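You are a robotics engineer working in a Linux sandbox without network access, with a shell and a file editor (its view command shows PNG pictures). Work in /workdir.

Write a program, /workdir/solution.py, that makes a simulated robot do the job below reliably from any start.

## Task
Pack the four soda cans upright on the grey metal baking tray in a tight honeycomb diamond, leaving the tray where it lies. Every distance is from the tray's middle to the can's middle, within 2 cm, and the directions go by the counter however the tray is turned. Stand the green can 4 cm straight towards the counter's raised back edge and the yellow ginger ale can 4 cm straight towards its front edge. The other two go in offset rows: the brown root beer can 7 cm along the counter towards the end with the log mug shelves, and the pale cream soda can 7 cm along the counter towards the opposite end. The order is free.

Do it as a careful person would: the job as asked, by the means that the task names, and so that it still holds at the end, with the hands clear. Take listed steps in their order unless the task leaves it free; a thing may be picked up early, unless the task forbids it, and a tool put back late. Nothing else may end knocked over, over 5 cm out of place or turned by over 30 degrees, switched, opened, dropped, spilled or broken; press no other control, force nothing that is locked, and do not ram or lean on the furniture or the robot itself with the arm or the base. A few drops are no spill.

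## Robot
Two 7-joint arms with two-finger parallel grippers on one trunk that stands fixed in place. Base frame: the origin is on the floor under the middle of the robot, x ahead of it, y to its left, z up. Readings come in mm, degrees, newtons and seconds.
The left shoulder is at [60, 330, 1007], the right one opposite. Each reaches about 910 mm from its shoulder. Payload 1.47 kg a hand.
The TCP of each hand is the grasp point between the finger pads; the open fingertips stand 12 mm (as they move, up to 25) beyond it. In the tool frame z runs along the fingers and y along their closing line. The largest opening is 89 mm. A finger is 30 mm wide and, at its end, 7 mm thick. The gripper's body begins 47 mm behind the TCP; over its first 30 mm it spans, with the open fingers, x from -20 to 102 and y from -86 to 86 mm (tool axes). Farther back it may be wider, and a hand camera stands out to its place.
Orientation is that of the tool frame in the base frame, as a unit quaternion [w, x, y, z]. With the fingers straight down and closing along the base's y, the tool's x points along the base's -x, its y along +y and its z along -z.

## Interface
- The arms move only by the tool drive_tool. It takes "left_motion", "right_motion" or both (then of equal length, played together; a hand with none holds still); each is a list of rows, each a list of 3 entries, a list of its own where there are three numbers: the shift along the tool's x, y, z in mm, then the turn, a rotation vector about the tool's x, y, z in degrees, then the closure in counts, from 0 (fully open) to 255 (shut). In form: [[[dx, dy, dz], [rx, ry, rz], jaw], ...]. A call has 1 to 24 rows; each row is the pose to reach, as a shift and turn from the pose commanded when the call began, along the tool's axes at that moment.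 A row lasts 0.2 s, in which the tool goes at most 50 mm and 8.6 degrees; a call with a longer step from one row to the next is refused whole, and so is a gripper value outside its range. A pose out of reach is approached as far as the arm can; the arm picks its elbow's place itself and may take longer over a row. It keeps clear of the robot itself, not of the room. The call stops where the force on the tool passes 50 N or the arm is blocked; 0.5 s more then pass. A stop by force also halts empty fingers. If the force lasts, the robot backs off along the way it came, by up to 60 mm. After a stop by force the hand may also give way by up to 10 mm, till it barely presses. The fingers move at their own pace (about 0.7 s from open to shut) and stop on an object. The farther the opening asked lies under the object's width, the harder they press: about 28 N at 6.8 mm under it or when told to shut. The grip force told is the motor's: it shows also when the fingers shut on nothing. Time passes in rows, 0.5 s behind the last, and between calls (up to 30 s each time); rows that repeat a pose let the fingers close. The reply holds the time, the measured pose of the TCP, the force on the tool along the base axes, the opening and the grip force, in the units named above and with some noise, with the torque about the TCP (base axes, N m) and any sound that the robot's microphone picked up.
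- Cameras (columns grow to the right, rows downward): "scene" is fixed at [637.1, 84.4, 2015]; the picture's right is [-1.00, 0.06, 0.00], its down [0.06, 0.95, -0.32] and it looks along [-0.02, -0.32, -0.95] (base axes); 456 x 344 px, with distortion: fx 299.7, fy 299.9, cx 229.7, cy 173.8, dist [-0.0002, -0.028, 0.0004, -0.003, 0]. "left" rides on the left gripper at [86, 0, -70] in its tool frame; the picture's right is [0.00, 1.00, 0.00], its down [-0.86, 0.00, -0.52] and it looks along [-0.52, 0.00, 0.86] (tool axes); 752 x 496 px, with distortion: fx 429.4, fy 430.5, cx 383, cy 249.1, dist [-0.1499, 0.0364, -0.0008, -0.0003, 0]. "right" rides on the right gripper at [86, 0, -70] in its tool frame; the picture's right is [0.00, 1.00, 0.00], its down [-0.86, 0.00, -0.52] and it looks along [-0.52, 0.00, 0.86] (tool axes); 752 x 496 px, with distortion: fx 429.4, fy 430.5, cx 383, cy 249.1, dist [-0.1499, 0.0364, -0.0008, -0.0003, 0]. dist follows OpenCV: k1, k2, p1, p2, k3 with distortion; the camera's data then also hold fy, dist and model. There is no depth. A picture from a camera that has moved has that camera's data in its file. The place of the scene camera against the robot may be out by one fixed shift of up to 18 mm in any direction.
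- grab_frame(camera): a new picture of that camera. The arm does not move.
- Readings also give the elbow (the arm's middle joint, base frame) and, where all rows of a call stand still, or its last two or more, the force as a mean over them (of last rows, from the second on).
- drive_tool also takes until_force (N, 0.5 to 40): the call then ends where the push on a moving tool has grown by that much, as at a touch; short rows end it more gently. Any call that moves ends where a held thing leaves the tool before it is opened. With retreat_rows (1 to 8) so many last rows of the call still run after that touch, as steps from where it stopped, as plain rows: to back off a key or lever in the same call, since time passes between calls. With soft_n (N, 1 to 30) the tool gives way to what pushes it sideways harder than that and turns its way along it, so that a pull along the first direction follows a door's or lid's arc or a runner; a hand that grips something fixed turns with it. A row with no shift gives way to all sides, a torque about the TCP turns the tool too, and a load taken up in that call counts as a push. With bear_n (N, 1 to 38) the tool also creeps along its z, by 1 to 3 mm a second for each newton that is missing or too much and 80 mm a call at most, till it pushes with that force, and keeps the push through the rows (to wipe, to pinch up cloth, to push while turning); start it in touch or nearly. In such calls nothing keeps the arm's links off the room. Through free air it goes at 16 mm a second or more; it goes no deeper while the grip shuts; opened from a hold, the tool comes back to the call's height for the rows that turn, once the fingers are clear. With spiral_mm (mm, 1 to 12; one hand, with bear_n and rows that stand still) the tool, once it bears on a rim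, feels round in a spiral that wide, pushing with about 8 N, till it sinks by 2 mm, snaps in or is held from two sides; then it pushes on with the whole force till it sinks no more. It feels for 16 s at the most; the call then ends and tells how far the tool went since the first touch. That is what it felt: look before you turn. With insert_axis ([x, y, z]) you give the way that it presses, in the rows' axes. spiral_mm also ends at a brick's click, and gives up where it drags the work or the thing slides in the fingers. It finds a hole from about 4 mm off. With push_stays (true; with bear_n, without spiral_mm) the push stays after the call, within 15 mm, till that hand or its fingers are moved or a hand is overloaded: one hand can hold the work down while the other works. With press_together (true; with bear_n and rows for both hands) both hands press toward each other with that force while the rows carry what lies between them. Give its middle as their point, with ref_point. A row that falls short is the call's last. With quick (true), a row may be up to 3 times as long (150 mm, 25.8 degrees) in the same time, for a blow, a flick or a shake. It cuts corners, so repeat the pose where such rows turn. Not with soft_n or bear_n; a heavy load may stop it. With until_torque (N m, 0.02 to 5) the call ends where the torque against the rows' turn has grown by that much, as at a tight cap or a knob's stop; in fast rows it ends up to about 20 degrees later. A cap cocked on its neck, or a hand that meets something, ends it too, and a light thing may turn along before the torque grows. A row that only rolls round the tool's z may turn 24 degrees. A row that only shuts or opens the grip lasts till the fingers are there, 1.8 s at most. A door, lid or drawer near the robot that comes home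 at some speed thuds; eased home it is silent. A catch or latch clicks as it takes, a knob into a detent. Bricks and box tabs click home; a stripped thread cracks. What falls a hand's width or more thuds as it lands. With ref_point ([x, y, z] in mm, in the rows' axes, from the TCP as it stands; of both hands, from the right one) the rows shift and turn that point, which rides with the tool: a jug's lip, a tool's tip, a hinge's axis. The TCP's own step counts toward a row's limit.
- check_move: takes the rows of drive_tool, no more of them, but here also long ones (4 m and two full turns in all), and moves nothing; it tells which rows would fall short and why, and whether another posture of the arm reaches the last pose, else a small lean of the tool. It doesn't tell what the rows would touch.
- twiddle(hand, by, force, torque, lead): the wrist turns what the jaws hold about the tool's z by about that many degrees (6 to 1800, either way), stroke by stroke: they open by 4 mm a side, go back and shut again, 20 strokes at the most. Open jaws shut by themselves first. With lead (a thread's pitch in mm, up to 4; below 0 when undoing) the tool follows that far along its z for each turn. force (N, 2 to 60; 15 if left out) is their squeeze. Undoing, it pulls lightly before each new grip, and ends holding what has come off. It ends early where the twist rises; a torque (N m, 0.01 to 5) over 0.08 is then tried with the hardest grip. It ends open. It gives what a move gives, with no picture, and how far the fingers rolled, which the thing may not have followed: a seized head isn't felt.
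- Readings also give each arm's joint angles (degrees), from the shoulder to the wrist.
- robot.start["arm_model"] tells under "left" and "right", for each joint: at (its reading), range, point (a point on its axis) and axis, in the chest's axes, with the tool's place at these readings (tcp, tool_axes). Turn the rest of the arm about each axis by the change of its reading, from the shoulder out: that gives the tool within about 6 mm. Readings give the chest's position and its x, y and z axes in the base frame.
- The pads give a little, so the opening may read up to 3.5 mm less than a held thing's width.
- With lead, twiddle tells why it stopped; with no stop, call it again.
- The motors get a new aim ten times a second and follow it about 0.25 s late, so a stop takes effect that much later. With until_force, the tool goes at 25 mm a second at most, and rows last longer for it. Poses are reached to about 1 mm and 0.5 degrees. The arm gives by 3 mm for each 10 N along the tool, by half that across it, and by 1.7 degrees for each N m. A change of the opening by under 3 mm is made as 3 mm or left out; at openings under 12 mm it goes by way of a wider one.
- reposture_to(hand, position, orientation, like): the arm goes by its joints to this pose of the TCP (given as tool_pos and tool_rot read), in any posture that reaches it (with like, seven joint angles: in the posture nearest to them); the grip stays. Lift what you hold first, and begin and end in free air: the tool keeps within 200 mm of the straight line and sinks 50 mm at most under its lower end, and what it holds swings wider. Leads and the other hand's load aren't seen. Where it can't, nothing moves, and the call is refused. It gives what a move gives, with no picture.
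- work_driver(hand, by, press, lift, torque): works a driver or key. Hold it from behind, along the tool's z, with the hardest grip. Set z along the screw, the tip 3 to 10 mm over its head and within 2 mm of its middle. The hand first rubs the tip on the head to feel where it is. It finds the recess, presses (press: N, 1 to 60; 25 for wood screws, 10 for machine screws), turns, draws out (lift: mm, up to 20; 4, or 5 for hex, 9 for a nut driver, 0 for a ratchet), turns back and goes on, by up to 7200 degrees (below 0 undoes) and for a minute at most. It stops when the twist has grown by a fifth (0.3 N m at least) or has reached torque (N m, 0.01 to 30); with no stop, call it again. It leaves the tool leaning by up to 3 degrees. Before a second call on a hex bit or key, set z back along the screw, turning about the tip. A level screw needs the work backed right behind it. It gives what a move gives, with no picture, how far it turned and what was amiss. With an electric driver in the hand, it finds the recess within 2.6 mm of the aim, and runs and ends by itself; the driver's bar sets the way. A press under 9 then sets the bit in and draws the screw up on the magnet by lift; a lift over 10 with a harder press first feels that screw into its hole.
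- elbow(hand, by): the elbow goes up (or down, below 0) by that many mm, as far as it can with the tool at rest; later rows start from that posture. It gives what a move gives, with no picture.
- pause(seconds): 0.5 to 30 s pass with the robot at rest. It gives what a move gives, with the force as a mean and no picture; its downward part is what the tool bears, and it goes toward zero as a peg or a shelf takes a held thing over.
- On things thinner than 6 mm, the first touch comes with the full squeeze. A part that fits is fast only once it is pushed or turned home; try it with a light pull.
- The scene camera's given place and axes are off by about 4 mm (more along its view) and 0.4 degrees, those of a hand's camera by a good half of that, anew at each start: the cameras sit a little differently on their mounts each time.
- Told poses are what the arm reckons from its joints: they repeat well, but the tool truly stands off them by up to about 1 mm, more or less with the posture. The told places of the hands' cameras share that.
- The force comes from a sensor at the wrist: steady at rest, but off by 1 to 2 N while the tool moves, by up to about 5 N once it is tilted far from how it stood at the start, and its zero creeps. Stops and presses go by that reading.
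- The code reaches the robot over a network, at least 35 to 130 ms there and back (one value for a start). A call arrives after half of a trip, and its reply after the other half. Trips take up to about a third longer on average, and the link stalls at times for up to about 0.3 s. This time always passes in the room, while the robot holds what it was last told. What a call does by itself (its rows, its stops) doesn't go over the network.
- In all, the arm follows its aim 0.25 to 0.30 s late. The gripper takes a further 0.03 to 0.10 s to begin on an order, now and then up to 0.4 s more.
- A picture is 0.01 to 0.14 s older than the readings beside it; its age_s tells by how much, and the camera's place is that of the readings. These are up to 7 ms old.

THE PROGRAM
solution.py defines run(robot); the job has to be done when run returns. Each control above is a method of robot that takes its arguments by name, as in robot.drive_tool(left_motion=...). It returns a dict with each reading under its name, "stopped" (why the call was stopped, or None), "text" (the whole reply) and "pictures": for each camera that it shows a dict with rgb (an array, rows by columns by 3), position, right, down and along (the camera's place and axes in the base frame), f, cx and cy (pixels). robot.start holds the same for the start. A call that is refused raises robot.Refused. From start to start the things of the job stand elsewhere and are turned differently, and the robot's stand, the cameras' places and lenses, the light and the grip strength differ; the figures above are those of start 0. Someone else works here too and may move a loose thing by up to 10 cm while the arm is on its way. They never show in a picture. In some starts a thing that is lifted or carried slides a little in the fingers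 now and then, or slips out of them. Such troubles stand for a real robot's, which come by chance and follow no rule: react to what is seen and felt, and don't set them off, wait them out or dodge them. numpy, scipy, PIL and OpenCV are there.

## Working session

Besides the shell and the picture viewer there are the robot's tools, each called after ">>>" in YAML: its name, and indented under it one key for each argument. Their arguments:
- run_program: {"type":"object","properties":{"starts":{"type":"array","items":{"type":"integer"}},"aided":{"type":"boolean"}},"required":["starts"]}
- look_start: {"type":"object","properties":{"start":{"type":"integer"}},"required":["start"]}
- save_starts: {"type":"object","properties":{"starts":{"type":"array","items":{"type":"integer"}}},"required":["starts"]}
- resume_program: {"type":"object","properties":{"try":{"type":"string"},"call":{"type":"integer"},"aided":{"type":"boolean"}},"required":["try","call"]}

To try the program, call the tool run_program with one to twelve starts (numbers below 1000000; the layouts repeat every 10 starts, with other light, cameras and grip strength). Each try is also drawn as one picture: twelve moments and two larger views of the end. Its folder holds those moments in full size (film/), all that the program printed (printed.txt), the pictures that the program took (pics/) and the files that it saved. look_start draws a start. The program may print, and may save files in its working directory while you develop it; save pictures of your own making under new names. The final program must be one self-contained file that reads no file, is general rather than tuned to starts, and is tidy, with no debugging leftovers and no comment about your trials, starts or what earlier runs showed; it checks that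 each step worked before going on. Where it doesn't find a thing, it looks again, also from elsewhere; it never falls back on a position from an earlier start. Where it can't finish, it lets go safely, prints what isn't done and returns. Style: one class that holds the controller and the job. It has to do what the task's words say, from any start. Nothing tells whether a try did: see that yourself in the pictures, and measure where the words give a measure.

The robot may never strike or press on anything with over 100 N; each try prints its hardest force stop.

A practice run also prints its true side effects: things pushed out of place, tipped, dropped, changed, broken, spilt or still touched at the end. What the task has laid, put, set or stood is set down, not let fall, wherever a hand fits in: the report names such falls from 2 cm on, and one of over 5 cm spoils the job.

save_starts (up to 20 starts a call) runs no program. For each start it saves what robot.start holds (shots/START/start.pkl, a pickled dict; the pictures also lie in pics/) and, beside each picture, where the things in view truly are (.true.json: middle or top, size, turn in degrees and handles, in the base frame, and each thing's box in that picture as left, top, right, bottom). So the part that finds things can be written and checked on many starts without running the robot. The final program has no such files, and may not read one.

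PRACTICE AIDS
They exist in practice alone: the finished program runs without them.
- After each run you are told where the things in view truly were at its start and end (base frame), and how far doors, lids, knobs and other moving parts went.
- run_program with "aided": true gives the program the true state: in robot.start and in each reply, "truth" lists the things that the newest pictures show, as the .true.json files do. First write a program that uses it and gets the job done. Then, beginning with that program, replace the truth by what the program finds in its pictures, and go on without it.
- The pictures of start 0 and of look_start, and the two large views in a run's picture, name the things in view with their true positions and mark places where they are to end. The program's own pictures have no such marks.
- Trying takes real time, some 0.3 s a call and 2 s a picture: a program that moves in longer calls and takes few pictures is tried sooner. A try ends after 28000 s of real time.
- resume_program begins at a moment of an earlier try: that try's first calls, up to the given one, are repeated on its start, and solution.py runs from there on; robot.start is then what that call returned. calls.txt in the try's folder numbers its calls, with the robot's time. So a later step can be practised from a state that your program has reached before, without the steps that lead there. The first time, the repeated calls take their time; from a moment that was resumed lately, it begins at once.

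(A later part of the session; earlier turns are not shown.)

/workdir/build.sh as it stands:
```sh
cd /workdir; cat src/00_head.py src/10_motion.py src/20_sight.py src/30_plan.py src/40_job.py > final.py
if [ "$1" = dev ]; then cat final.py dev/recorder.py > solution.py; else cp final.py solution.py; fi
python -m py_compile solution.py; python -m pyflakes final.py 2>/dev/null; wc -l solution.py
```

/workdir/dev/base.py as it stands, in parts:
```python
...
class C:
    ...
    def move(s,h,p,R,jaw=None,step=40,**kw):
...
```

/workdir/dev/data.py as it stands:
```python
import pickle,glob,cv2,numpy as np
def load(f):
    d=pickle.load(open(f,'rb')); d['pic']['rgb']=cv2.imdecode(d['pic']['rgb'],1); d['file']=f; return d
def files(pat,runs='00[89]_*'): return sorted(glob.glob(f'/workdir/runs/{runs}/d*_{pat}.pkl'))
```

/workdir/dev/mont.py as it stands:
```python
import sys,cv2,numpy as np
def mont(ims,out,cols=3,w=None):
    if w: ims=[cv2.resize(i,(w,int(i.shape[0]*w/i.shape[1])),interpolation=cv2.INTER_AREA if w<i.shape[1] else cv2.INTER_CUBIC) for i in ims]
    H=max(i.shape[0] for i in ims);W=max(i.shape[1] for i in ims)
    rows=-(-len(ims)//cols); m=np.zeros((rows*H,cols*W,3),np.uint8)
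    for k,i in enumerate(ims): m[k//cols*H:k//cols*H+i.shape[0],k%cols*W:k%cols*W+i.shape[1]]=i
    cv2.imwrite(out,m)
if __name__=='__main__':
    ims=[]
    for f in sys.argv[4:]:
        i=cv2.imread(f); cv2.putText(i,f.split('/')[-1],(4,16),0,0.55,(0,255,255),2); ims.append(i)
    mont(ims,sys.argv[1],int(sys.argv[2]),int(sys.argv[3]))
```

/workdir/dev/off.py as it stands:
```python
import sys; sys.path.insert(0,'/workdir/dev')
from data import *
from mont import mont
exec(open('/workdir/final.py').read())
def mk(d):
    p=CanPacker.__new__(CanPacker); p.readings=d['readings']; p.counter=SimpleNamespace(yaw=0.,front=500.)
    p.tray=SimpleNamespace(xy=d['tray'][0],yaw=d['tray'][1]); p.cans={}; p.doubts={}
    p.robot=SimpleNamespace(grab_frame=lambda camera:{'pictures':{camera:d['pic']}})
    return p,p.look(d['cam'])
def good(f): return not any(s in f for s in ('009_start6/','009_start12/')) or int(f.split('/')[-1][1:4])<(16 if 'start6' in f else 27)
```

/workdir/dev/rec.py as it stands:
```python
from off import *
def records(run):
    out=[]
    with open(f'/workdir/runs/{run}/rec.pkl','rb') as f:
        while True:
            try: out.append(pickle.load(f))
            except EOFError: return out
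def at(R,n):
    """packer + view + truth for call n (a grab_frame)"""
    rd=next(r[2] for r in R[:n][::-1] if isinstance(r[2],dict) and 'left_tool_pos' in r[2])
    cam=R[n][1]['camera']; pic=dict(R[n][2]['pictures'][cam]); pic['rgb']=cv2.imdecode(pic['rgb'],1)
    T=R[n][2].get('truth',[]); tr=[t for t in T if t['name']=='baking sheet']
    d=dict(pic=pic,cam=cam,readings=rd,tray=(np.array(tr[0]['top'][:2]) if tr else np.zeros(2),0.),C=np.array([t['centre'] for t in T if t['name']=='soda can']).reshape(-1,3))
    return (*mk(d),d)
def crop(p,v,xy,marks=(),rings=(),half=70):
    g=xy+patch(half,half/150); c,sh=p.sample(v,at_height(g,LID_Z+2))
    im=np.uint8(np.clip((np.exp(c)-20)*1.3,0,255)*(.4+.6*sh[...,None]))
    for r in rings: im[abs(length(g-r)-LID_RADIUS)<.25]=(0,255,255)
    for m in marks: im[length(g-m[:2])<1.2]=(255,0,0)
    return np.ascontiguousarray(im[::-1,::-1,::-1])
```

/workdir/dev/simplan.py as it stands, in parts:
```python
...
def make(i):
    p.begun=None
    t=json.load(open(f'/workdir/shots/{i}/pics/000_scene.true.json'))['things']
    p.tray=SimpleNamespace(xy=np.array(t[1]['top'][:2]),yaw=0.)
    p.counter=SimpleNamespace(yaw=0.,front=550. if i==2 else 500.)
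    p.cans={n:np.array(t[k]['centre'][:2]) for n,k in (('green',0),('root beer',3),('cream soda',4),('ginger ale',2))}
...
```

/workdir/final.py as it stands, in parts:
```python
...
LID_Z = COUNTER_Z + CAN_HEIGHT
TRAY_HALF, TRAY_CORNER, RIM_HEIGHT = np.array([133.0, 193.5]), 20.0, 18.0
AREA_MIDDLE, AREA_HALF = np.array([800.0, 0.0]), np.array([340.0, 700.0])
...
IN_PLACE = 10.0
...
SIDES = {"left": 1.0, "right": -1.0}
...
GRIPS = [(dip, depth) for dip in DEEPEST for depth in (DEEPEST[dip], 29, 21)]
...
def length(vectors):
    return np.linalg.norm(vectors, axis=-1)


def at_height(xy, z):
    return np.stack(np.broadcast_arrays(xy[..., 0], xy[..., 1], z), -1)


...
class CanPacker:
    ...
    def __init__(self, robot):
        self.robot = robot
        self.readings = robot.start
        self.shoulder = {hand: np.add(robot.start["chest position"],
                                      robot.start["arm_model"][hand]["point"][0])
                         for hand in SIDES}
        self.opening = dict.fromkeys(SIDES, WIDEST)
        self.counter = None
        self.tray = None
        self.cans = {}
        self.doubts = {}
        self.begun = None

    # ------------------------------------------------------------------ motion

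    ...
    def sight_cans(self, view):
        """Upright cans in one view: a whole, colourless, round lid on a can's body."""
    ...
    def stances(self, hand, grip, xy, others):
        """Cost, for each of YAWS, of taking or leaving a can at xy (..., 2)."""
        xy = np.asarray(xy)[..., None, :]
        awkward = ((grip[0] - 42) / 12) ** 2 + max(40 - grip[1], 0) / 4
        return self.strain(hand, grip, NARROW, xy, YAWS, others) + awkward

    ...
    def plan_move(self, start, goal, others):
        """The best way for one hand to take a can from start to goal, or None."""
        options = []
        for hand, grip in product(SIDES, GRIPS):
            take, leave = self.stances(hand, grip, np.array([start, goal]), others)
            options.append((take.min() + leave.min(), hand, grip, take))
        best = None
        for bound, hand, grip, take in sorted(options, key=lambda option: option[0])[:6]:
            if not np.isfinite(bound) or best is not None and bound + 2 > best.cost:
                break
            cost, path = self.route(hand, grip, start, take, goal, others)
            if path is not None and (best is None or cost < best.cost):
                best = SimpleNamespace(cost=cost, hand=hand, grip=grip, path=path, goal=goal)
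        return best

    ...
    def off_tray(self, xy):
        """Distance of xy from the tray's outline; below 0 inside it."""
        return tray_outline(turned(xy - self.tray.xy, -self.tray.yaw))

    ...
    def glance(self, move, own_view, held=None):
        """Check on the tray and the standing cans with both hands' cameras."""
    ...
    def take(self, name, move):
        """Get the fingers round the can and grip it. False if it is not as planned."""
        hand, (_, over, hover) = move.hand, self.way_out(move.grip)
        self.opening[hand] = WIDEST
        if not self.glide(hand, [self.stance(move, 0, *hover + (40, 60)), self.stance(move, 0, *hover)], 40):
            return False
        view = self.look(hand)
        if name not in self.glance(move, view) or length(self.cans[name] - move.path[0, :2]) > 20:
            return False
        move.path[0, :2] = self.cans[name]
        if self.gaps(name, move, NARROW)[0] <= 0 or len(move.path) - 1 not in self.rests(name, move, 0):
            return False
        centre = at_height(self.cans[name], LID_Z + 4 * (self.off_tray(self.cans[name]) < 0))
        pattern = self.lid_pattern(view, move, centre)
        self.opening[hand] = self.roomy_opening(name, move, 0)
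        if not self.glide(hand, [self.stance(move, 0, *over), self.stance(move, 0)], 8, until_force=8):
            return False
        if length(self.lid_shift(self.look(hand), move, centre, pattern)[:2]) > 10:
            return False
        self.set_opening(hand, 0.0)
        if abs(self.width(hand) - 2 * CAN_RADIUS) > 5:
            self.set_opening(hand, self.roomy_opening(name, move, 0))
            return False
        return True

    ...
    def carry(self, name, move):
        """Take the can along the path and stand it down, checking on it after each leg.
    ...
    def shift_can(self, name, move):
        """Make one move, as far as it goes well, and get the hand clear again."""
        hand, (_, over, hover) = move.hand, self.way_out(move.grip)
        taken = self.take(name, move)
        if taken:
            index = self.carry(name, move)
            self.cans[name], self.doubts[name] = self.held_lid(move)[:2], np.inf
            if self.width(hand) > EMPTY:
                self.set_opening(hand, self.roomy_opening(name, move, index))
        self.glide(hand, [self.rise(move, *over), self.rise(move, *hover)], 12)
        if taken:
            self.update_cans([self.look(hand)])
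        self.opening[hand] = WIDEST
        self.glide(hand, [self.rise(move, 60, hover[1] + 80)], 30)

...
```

```bash
cd /workdir/dev; python anom.py 015; for s in 70 74; do grep -e cwd -e take -e shift_can -e survey ../runs/015_start$s/log.txt | cut -c1-170; done
```

```text
== 015_start52 moves 4 calls 196
   124 144 lid_shift [0.0, 0.0, 8.0] 65.1
   127 146 lid_shift [1.0, -0.0, 10.0] 65.1
   130 149 lid_shift [2.0, 0.0, 10.0] 65.1
   133 152 lid_shift [0.0, 0.0, 8.0] 65.1
   136 155 lid_shift [1.0, 0.0, 8.0] 65.1
   139 159 lid_shift [0.0, 0.0, 8.0] 65.1
== 015_start53 moves 4 calls 193
== 015_start58 moves 6 calls 229
   39 56 carry 16 21
   172 213 lid_shift [0.0, -0.0, 38.0] 65.1
   175 216 lid_shift [0.0, -0.0, 38.0] 65.1
   175 216 carry 0 18
   34 right hand out of reach, approached as far as the arm can: row 5 (row 5: joint 1 at its end (1 is at the shoulder); short by 9.0 mm and 0.0 degrees)
== 015_start70 moves 8 calls 227
   8 16 take False green right (40, 40) [792.0, -457.0, 8.0] [866.0, -130.0, 16.0] [0.9, 19.3, -15.4, 94.1, 49.4, 26.4, -56.6]
   56 73 take False root beer right (40, 40) [599.0, -365.0, 0.0] [823.0, -56.0, -16.0] [-8.8, -21.2, 6.6, 142.9, 24.6, 8.6, -24.4]
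   107 137 take False cream soda right (40, 40) [602.0, 165.0, 40.0] [793.0, -274.0, 16.0] [4.6, 21.4, 41.6, 99.3, -43.6, 17.6, 33.6]
   158 199 survey [] {ging:[722.0, 152.0] gree:[869.0, -129.0] root:[832.0, -47.0] crea:[822.0, -206.0]} err [2, 3, 12, 1] tray [821.0, -132.0] 0.0 true [[819.0, -131.0]] namespace(yaw=np.float64(0.0), f
== 015_start74 moves 7 calls 223
   8 14 take False green right (40, 40) [789.0, -293.0, 16.0] [804.0, 25.0, 24.0] [33.0, 18.9, -35.7, 98.3, 55.3, 25.0, -55.2]
   56 72 take False root beer left (40, 40) [589.0, -188.0, -40.0] [761.0, 99.0, -16.0] [16.0, 19.7, 31.2, 98.5, -38.8, 17.2, 33.5]
   116 140 take False cream soda right (40, 40) [581.0, 295.0, 48.0] [731.0, -119.0, 24.0] [38.7, 33.1, 15.4, 77.5, -22.5, 21.5, 17.0
5 8 survey [] {ging:[725.0, 156.0] gree:[722.0, -407.0] root:[598.0, -410.0] crea:[605.0, 169.0]} err [7, 2, 1, 5] tray [823.0, -130.0] 0.0 true [[819.0, -131.0]] namespa
cwd /workdir/runs/015_start70 1
8 16 take False green right (40, 40) [792.0, -457.0, 8.0] [866.0, -130.0, 16.0] [0.9, 19.3, -15.4, 94.1, 49.4, 26.4, -56.6]
10 19 shift_can None {ging:[724.0, 156.0] gree:[724.0, -408.0] root:[598.0, -410.0] crea:[604.0, 169.0]} err [6, 4, 1, 4] tray [823.0, -130.0] 0.0 true [[819.0, -131.0]]
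13 21 survey [] {ging:[724.0, 156.0] gree:[723.0, -408.0] root:[598.0, -410.0] crea:[605.0, 169.0]} err [6, 3, 1, 5] tray [823.0, -130.0] 0.0 true [[819.0, -131.0]] names
cwd /workdir/runs/015_start70 2
19 33 take True green right (50, 29) [720.0, -408.0, -40.0] [866.0, -130.0, 16.0] [-36.3, 21.4, 41.3, 100.7, -60.0, 44.9, 77.4]
50 67 shift_can None {ging:[724.0, 155.0] gree:[869.0, -131.0] root:[598.0, -410.0] crea:[604.0, 168.0]} err [5, 2, 1, 4] tray [823.0, -130.0] 0.0 true [[819.0, -131.0]]
53 69 survey [] {ging:[724.0, 156.0] gree:[869.0, -131.0] root:[599.0, -410.0] crea:[604.0, 169.0]} err [6, 2, 0, 4] tray [823.0, -130.0] 0.0 true [[819.0, -131.0]] names
cwd /workdir/runs/015_start70 3
56 73 take False root beer right (40, 40) [599.0, -365.0, 0.0] [823.0, -56.0, -16.0] [-8.8, -21.2, 6.6, 142.9, 24.6, 8.6, -24.4]
58 77 shift_can None {ging:[724.0, 155.0] gree:[869.0, -131.0] root:[599.0, -365.0] crea:[604.0, 168.0]} err [5, 2, 45, 4] tray [823.0, -130.0] 0.0 true [[819.0, -131.0]]
61 79 survey [] {ging:[724.0, 156.0] gree:[869.0, -131.0] root:[600.0, -409.0] crea:[604.0, 169.0]} err [6, 2, 1, 4] tray [823.0, -130.0] 0.0 true [[819.0, -131.0]] names
cwd /workdir/runs/015_start70 4
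67 91 take True root beer right (40, 40) [600.0, -409.0, -8.0] [823.0, -56.0, -16.0] [-4.0, -6.3, 0.2, 145.2, 21.5, -9.3, -18.6]
101 129 shift_can None {ging:[724.0, 155.0] gree:[868.0, -132.0] root:[825.0, -55.0] crea:[603.0, 168.0]} err [5, 2, 3, 4] tray [823.0, -130.0] 0.0 true [[819.0, -131.0]]
104 132 survey [] {ging:[724.0, 156.0] gree:[868.0, -132.0] root:[825.0, -55.0] crea:[604.0, 169.0]} err [6, 2, 3, 4] tray [823.0, -130.0] 0.0 true [[819.0, -131.0]] name
cwd /workdir/runs/015_start70 5
107 137 take False cream soda right (40, 40) [602.0, 165.0, 40.0] [793.0, -274.0, 16.0] [4.6, 21.4, 41.6, 99.3, -43.6, 17.6, 33.6]
109 141 shift_can None {ging:[722.0, 152.0] gree:[875.0, -131.0] root:[795.0, -125.0] crea:[602.0, 165.0]} err [2, 8, 72, 0] tray [821.0, -132.0] 0.0 true [[819.0, -131.0
112 144 survey [] {ging:[722.0, 152.0] gree:[876.0, -130.0] root:[827.0, -53.0] crea:[602.0, 165.0]} err [2, 9, 5, 0] tray [821.0, -132.0] 0.0 true [[819.0, -131.0]] name
cwd /workdir/runs/015_start70 6
118 157 take True cream soda right (40, 40) [602.0, 164.0, 40.0] [821.0, -206.0, 8.0] [16.5, 29.1, 26.1, 98.0, -57.4, 9.1, 46.9]
155 196 shift_can None {ging:[722.0, 152.0] gree:[869.0, -129.0] root:[832.0, -47.0] crea:[822.0, -206.0]} err [2, 3, 12, 1] tray [821.0, -132.0] 0.0 true [[819.0, -131.0
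158 199 survey [] {ging:[722.0, 152.0] gree:[869.0, -129.0] root:[832.0, -47.0] crea:[822.0, -206.0]} err [2, 3, 12, 1] tray [821.0, -132.0] 0.0 true [[819.0, -131.0]] na
cwd /workdir/runs/015_start70 7
164 211 take True root beer left (35, 43) [824.0, -55.0, -24.0] [821.0, -58.0, -24.0] [26.8, 51.0, -0.8, 65.0, -9.0, 9.1, 10.4]
177 226 shift_can None {ging:[722.0, 152.0] gree:[868.0, -130.0] root:[822.0, -57.0] crea:[822.0, -206.0]} err [2, 2, 3, 1] tray [821.0, -132.0] 0.0 true [[819.0, -131.0]
180 229 survey [] {ging:[722.0, 152.0] gree:[868.0, -130.0] root:[822.0, -57.0] crea:[822.0, -206.0]} err [2, 2, 3, 1] tray [821.0, -132.0] 0.0 true [[819.0, -131.0]] nam
cwd /workdir/runs/015_start70 8
186 242 take True ginger ale right (40, 40) [721.0, 152.0, 32.0] [778.0, -132.0, 0.0] [18.1, 45.0, 25.0, 73.4, -50.1, 18.8, 37.6]
223 280 shift_can None {ging:[780.0, -132.0] gree:[873.0, -130.0] root:[822.0, -56.0] crea:[822.0, -206.0]} err [2, 6, 3, 2] tray [821.0, -132.0] 0.0 true [[819.0, -131.0
226 282 survey [] {ging:[780.0, -132.0] gree:[873.0, -130.0] root:[822.0, -56.0] crea:[822.0, -206.0]} err [2, 6, 3, 2] tray [821.0, -132.0] 0.0 true [[819.0, -131.0]] na
5 7 survey [] {ging:[722.0, 317.0] gree:[719.0, -243.0] root:[589.0, -233.0] crea:[581.0, 298.0]} err [3, 2, 2, 3] tray [761.0, 25.0] 0.0 true [[762.0, 23.0]] namespace(y
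cwd /workdir/runs/015_start74 1
8 14 take False green right (40, 40) [789.0, -293.0, 16.0] [804.0, 25.0, 24.0] [33.0, 18.9, -35.7, 98.3, 55.3, 25.0, -55.2]
10 18 shift_can None {ging:[722.0, 317.0] gree:[723.0, -243.0] root:[589.0, -233.0] crea:[581.0, 298.0]} err [3, 4, 2, 2] tray [761.0, 25.0] 0.0 true [[762.0, 23.0]]
13 20 survey [] {ging:[722.0, 317.0] gree:[719.0, -243.0] root:[589.0, -233.0] crea:[581.0, 298.0]} err [3, 2, 2, 2] tray [761.0, 25.0] 0.0 true [[762.0, 23.0]] namespace
cwd /workdir/runs/015_start74 2
19 32 take True green right (50, 37) [721.0, -246.0, 40.0] [804.0, 25.0, 24.0] [41.1, 23.9, -46.6, 100.5, 63.5, 45.9, -78.4]
50 63 shift_can None {ging:[721.0, 317.0] gree:[804.0, 26.0] root:[589.0, -233.0] crea:[581.0, 298.0]} err [2, 1, 2, 2] tray [761.0, 25.0] 0.0 true [[762.0, 23.0]]
53 66 survey [] {ging:[722.0, 317.0] gree:[804.0, 26.0] root:[589.0, -233.0] crea:[581.0, 298.0]} err [3, 1, 2, 2] tray [761.0, 25.0] 0.0 true [[762.0, 23.0]] namespace(y
cwd /workdir/runs/015_start74 3
56 72 take False root beer left (40, 40) [589.0, -188.0, -40.0] [761.0, 99.0, -16.0] [16.0, 19.7, 31.2, 98.5, -38.8, 17.2, 33.5]
58 75 shift_can None {ging:[722.0, 317.0] gree:[804.0, 26.0] root:[592.0, -233.0] crea:[581.0, 298.0]} err [3, 1, 3, 2] tray [761.0, 25.0] 0.0 true [[762.0, 23.0]]
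61 78 survey [] {ging:[721.0, 317.0] gree:[804.0, 26.0] root:[592.0, -233.0] crea:[581.0, 298.0]} err [3, 1, 3, 2] tray [761.0, 25.0] 0.0 true [[762.0, 23.0]] namespace(y
cwd /workdir/runs/015_start74 4
67 92 take True root beer left (40, 40) [592.0, -233.0, -48.0] [761.0, 99.0, -16.0] [31.5, 34.0, 16.0, 90.8, -27.4, 6.8, 18.2]
110 132 shift_can None {ging:[721.0, 317.0] gree:[804.0, 27.0] root:[765.0, 100.0] crea:[581.0, 298.0]} err [3, 1, 5, 2] tray [761.0, 25.0] 0.0 true [[762.0, 23.0]]
113 134 survey [] {ging:[722.0, 317.0] gree:[804.0, 27.0] root:[765.0, 100.0] crea:[582.0, 298.0]} err [3, 1, 5, 3] tray [761.0, 25.0] 0.0 true [[762.0, 23.0]] namespace(
cwd /workdir/runs/015_start74 5
116 140 take False cream soda right (40, 40) [581.0, 295.0, 48.0] [731.0, -119.0, 24.0] [38.7, 33.1, 15.4, 77.5, -22.5, 21.5, 17.0]
118 143 shift_can None {ging:[719.0, 315.0] gree:[808.0, 27.0] root:[735.0, 30.0] crea:[581.0, 295.0]} err [1, 5, 68, 1] tray [763.0, 25.0] 0.0 true [[762.0, 23.0]]
121 146 survey [] {ging:[719.0, 315.0] gree:[807.0, 27.0] root:[762.0, 101.0] crea:[581.0, 295.0]} err [1, 5, 4, 1] tray [763.0, 25.0] 0.0 true [[762.0, 23.0]] namespace(
cwd /workdir/runs/015_start74 6
127 159 take True cream soda right (40, 40) [581.0, 295.0, 48.0] [763.0, -49.0, 24.0] [41.8, 41.6, 10.1, 77.3, -25.7, 12.4, 21.2]
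170 201 shift_can None {ging:[719.0, 314.0] gree:[804.0, 26.0] root:[763.0, 98.0] crea:[764.0, -48.0]} err [2, 1, 2, 1] tray [763.0, 25.0] 0.0 true [[762.0, 23.0]]
173 203 survey [] {ging:[719.0, 314.0] gree:[804.0, 26.0] root:[763.0, 98.0] crea:[764.0, -48.0]} err [2, 1, 2, 1] tray [763.0, 25.0] 0.0 true [[762.0, 23.0]] namespace(y
cwd /workdir/runs/015_start74 7
179 215 take True ginger ale left (40, 40) [721.0, 318.0, 0.0] [720.0, 25.0, 0.0] [1.4, 13.2, -2.2, 121.6, -12.0, -4.9, 12.0]
219 252 shift_can None {ging:[722.0, 26.0] gree:[804.0, 28.0] root:[763.0, 100.0] crea:[764.0, -47.0]} err [3, 2, 3, 1] tray [763.0, 25.0] 0.0 true [[762.0, 23.0]]
222 254 survey [] {ging:[722.0, 26.0] gree:[804.0, 28.0] root:[763.0, 100.0] crea:[764.0, -47.0]} err [3, 2, 3, 1] tray [763.0, 25.0] 0.0 true [[762.0, 23.0]] namespace(y
```

```bash
cd /workdir/dev; rm fake.txt; cat > t22.py <<'E'
from rec import *
import glob,os,sys
out=[]
for run in sorted(glob.glob('/workdir/runs/01[345]_start*')):
    name=os.path.basename(run); R=records(name); seen=set()
    for n,(nm,kw,r) in enumerate(R):
        if nm!='grab_frame' or kw['camera']=='scene': continue
        cam=kw['camera']; pic=r['pictures'][cam]
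        rd=next(q[2] for q in R[:n][::-1] if isinstance(q[2],dict) and 'left_tool_pos' in q[2])
        if min(rd['left_grip_width'],rd['right_grip_width'])<70 or pic['position'][2]<1150: continue
        if pic['position'][2]>1400 and n%3: continue
        p,v,d=at(R,n); d['run']=name; d['n']=n
        d['pic']=dict(d['pic'],rgb=r['pictures'][cam]['rgb']); d['readings']={k:x for k,x in d['readings'].items() if k not in('pictures','truth')}
        out.append(d)
pickle.dump(out,open('/tmp/views.pkl','wb')); print(len(out))
E
python t22.py; cat > t23.py <<'E'
from off import *
import sys
D=pickle.load(open('/tmp/views.pkl','rb')); rows=[]
for k,d in enumerate(D):
    d=dict(d,pic=dict(d['pic'],rgb=cv2.imdecode(d['pic']['rgb'],1))); p,v=mk(d)
    for s in p.sight_cans(v):
        if not len(d['C']): continue
        c=d['C'][length(d['C'][:,:2]-s.xy).argmin()]; u=c[:2]-v.eye[:2]; above=v.eye[2]-LID_Z; e=s.xy-c[:2]; un=u/length(u)
        rows.append((k,above,length(u)/above,c[2]>973,e@un,e[0]*-un[1]+e[1]*un[0],length(e),s.doubt,s.score,*s.xy,*c[:2]))
np.save('/tmp/rows.npy',np.array(rows,float))
E
cat > t24.py <<'E'
import numpy as np
A=np.load('/tmp/rows.npy'); print('false',A[A[:,6]>25][:,[0,1,2,6,8]].round(2)); A=A[A[:,6]<25]
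for close in (1,0):
  for lo,hi in ((0,.4),(.4,.7),(.7,1),(1,1.3),(1.3,1.8)):
    for tray in (0,1):
        B=A[((A[:,1]<300)==close)&(A[:,2]>=lo)&(A[:,2]<hi)&(A[:,3]==tray)]
        if len(B): print(f'close{close} slant {lo}-{hi} tray{tray} n{len(B):4d} radial {B[:,4].mean():5.1f}±{B[:,4].std():.1f} tang ±{B[:,5].std():.1f} p95 {np.percentile(B[:,6],95):.1f} max {B[:,6].max():.1f} doubt {B[:,7].mean():.1f}')
print(A[(A[:,1]<300)&(A[:,6]>7.5)][:,[0,1,2,3,4,5,7,8]].round(1))
E
time python t23.py; python t24.py
```

```text
342
false [[2.300e+01 4.886e+02 8.700e-01 7.256e+01 4.700e-01]
 [4.000e+01 4.879e+02 1.220e+00 6.537e+01 4.900e-01]
 [1.320e+02 4.879e+02 1.050e+00 8.721e+01 4.700e-01]]
close1 slant 0-0.4 tray0 n 106 radial  -0.2±1.5 tang ±1.2 p95 3.2 max 4.1 doubt 5.5
close1 slant 0-0.4 tray1 n 117 radial   0.4±1.7 tang ±1.3 p95 3.6 max 5.0 doubt 5.5
close1 slant 0.4-0.7 tray0 n   1 radial  -1.2±0.0 tang ±0.0 p95 2.8 max 2.8 doubt 5.8
close1 slant 0.4-0.7 tray1 n  89 radial   0.9±1.5 tang ±1.3 p95 3.6 max 4.5 doubt 6.4
close1 slant 0.7-1 tray0 n  21 radial  -1.5±1.8 tang ±1.2 p95 4.1 max 4.2 doubt 7.1
close1 slant 0.7-1 tray1 n  54 radial   0.9±2.1 tang ±1.2 p95 3.8 max 11.0 doubt 6.7
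close1 slant 1-1.3 tray0 n   4 radial  -2.6±0.3 tang ±1.2 p95 3.1 max 3.2 doubt 7.6
close1 slant 1-1.3 tray1 n  17 radial   1.4±1.6 tang ±1.2 p95 4.3 max 5.1 doubt 7.6
close0 slant 0-0.4 tray0 n   2 radial  -0.3±0.1 tang ±0.5 p95 1.9 max 2.0 doubt 10.6
close0 slant 0.4-0.7 tray0 n  98 radial  -0.6±2.6 tang ±1.7 p95 5.5 max 8.0 doubt 11.4
close0 slant 0.7-1 tray0 n   6 radial  -1.6±2.0 tang ±0.7 p95 5.2 max 6.3 doubt 12.6
close0 slant 0.7-1 tray1 n 124 radial   1.7±3.5 tang ±1.9 p95 7.1 max 15.7 doubt 14.6
close0 slant 1-1.3 tray0 n  92 radial   0.4±4.3 tang ±2.3 p95 9.0 max 15.0 doubt 17.9
close0 slant 1-1.3 tray1 n  99 radial   3.4±3.5 tang ±2.0 p95 8.1 max 20.8 doubt 16.5
close0 slant 1.3-1.8 tray0 n   1 radial   2.1±0.0 tang ±0.0 p95 2.2 max 2.2 doubt 22.8
[[ 3.250e+02  1.595e+02  7.000e-01  1.000e+00  1.100e+01 -2.000e-01
   6.700e+00  6.000e-01]]
real	1m0.088s
user	0m55.490s
sys	0m6.121s
```

```bash
cd /workdir/dev; cat > t25.py <<'E'
from rec import *
import glob,os,sys
def fk(m,q):
    P=np.array(m['point'],float); A=np.array(m['axis'],float)
    for j in range(7):
        Rm=Rotation.from_rotvec(A[j]*np.radians(q[j]-m['at'][j])).as_matrix()
        P[j+1:]=P[j]+(P[j+1:]-P[j])@Rm.T; A[j+1:]=A[j+1:]@Rm.T
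    return P,A
if __name__=='__main__':
  first=True
  for run in sorted(glob.glob('/workdir/runs/'+sys.argv[1]+'_start*')):
    name=os.path.basename(run); R=records(name); M=R[0][2]['arm_model']; C=None; W=[]
    if first: print(M['right']); first=False
    for n,(nm,kw,r) in enumerate(R):
        if isinstance(r,str): continue
        c=[t['centre'] for t in r.get('truth',[]) if t['name']=='soda can']
        if len(c)==4: C=np.array(c)
        if 'left_elbow' not in r or C is None: continue
        for h in SIDES:
            P,A=fk(M[h],r[h+'_joint angles']); P=P+r['chest position']
            pts=np.vstack([P[j]+(P[j+1]-P[j])*np.linspace(0,1,15)[:,None] for j in range(3,6)])
            d=np.hypot(np.maximum(length(pts[:,None,:2]-C[:,:2])-33,0),np.maximum(pts[:,None,2]-1034,0)).min()
            W.append((round(d),n,h,P[3:].round().astype(int).tolist()))
    print(name,min(W))
E
python t25.py '01[345]'
```

```text
{'at': [-54.91, -15.42, 16.48, 108.44, 4.47, 86.25, 140.74], 'range': [[-175.0, 175.0], [-116.0, 118.0], [-175.0, 175.0], [-3.0, 181.0], [-175.0, 175.0], [-95.0, 178.0], [-175.0, 175.0]], 'point': [[60.0, -330.0, 0.0], [60.0, -330.0, 0.0], [15.2, -266.2, 282.4], [55.3, -297.4, 295.8], [327.4, -512.3, 351.4], [327.4, -512.3, 351.4], [386.6, -560.4, 254.6]], 'axis': [[0.0, 0.0, 1.0], [0.8182, 0.5749, 0.0], [-0.1529, 0.2176, 0.964], [0.6274, 0.775, -0.0754], [0.7727, -0.6316, -0.0629], [0.633, 0.7742, 0.0023], [0.0033, 0.0002, -1.0]], 'slides': [False, False, False, False, False, False, False], 'tcp': [387.1, -560.3, 104.8], 'tool_axes': [[-1.0, 0.0002, -0.0033], [0.0002, 1.0, 0.0002], [0.0033, 0.0002, -1.0]]}
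013_start1 (91, 86, 'left', [[307, 371, 1168], [639, 282, 1098], [639, 282, 1098], [750, 228, 1092]])
013_start2 (96, 9, 'right', [[173, -280, 1278], [507, -332, 1182], [507, -332, 1182], [611, -343, 1117]])
013_start3 (105, 49, 'right', [[93, -327, 1303], [369, -387, 1093], [369, -387, 1093], [482, -434, 1088]])
013_start7 (97, 28, 'right', [[188, -393, 1268], [522, -412, 1161], [522, -412, 1161], [633, -402, 1110]])
013_start8 (70, 16, 'right', [[222, -370, 1254], [508, -234, 1101], [508, -234, 1101], [631, -227, 1107]])
013_start9 (102, 9, 'right', [[208, -404, 1255], [552, -419, 1183], [552, -419, 1183], [656, -429, 1119]])
014_start44 (98, 9, 'right', [[200, -259, 1260], [538, -304, 1175], [538, -304, 1175], [642, -313, 1110]])
014_start45 (96, 9, 'right', [[199, -271, 1264], [536, -312, 1175], [536, -312, 1175], [641, -321, 1110]])
014_start50 (99, 9, 'right', [[184, -382, 1273], [523, -365, 1182], [523, -365, 1182], [632, -351, 1127]])
014_start51 (92, 88, 'left', [[308, 374, 1167], [640, 282, 1100], [640, 282, 1100], [750, 227, 1093]])
014_start52 (96, 9, 'right', [[174, -286, 1278], [509, -333, 1181], [509, -333, 1181], [613, -345, 1117]])
014_start53 (103, 9, 'right', [[255, -149, 1141], [585, -265, 1108], [585, -265, 1108], [681, -334, 1075]])
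014_start56 (101, 9, 'right', [[182, -285, 1275], [520, -284, 1182], [520, -284, 1182], [633, -293, 1133]])
014_start57 (104, 147, 'right', [[270, -258, 1206], [540, -61, 1101], [540, -61, 1101], [616, 36, 1088]])
014_start58 (72, 16, 'right', [[231, -405, 1239], [519, -255, 1106], [519, -255, 1106], [641, -240, 1107]])
014_start59 (101, 11, 'right', [[208, -402, 1255], [552, -417, 1182], [552, -417, 1182], [656, -427, 1118]])
014_start64 (97, 9, 'right', [[198, -271, 1264], [535, -304, 1174], [535, -304, 1174], [641, -312, 1110]])
014_start65 (95, 11, 'right', [[199, -278, 1265], [536, -313, 1174], [536, -313, 1174], [641, -321, 1110]])
015_start52 (98, 9, 'right', [[168, -300, 1283], [504, -314, 1181], [504, -314, 1181], [613, -328, 1126]])
015_start53 (103, 95, 'right', [[235, -295, 1246], [477, -72, 1124], [477, -72, 1124], [524, 36, 1088]])
015_start58 (63, 16, 'right', [[226, -366, 1251], [510, -230, 1096], [510, -230, 1096], [633, -224, 1100]])
015_start70 (96, 19, 'right', [[196, -387, 1265], [535, -348, 1181], [535, -348, 1181], [640, -340, 1117]])
015_start74 (97, 19, 'right', [[200, -259, 1260], [537, -303, 1175], [537, -303, 1175], [642, -312, 1111]])
```

```bash
cd /workdir; python - <<'E'
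def sub(f,a,b):
    s=open(f).read(); assert s.count(a)==1,(f,a,s.count(a)); open(f,'w').write(s.replace(a,b))
sub('src/00_head.py','''        self.begun = None
''','''        self.begun = None
        self.setbacks = []
''')
sub('src/30_plan.py','''        """The best way for one hand to take a can from start to goal, or None."""
        options = []
        for hand, grip in product(SIDES, GRIPS):
            take, leave = self.stances(hand, grip, np.array([start, goal]), others)
''','''        """The best way for one hand to take a can from start to goal, or None.

        A hand and a grip that have just got nowhere cost more.
        """
        options = []
        for hand, grip in product(SIDES, GRIPS):
            take, leave = self.stances(hand, grip, np.array([start, goal]), others)
            take += sum(2 + 2 * (grip == move.grip) for move in self.setbacks if move.hand == hand)
''')
sub('src/40_job.py','''        if taken:
            index = self.carry(name, move)
''','''        index = self.carry(name, move) if taken else 0
        self.setbacks = [] if index else [*self.setbacks, move]
        if taken:
''')
sub('src/40_job.py','''        if name not in self.glance(move, view) or length(self.cans[name] - move.path[0, :2]) > 20:
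            return False
        move.path[0, :2] = self.cans[name]
''','''        if name not in self.glance(move, view):
            return False
        xy = self.cans[name]
        if length(xy - move.path[0, :2]) > 20 or length(xy - move.goal) < IN_PLACE:
            return False
        move.path[0, :2] = xy
''')
sub('src/40_job.py','''        centre = at_height(self.cans[name], LID_Z + 4 * (self.off_tray(self.cans[name]) < 0))''','''        centre = at_height(xy, LID_Z + TRAY_FLOOR * (self.off_tray(xy) < 0))''')
sub('src/00_head.py','''TRAY_HALF, TRAY_CORNER, RIM_HEIGHT = np.array([133.0, 193.5]), 20.0, 18.0''','''TRAY_HALF, TRAY_CORNER = np.array([133.0, 193.5]), 20.0
TRAY_FLOOR, RIM_HEIGHT = 4.0, 18.0''')
sub('dev/simplan.py',"p.begun=None\n","p.begun=None; p.setbacks=[]\n")
E
sh build.sh dev; cd dev; python - <<'E'
import numpy as np,glob,re
A=np.load('/tmp/rows.npy'); A=A[A[:,6]<25]
for c in (0,1):
    B=A[(A[:,1]<300)==c]; print(c,len(B),len(set(B[:,0])),np.percentile(B[:,8],[1,5,25,50]).round(2))
for f in sorted(glob.glob('/workdir/runs/01[345]_*/log.txt')):
    L=open(f).read().split('\n'); k=0
    for i,l in enumerate(L):
        if ' survey ' in l:
            j=i-1
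            while j>=0 and 'update_cans' in L[j]: j-=1
            if i-1-j>1: print(f,[x[:70] for x in L[j+1:i]])
E
awk 'length>100 {print FILENAME": "FNR": "length}' ../final.py
```

```text
883 solution.py
0 422 115 [0.48 0.49 0.58 0.65]
1 409 224 [0.5  0.53 0.61 0.68]
../final.py: 272: 102
../final.py: 347: 106
../final.py: 349: 109
../final.py: 409: 101
../final.py: 471: 101
../final.py: 580: 102
../final.py: 581: 101
../final.py: 647: 102
../final.py: 666: 106
../final.py: 692: 109
../final.py: 701: 104
../final.py: 706: 103
../final.py: 815: 104
```

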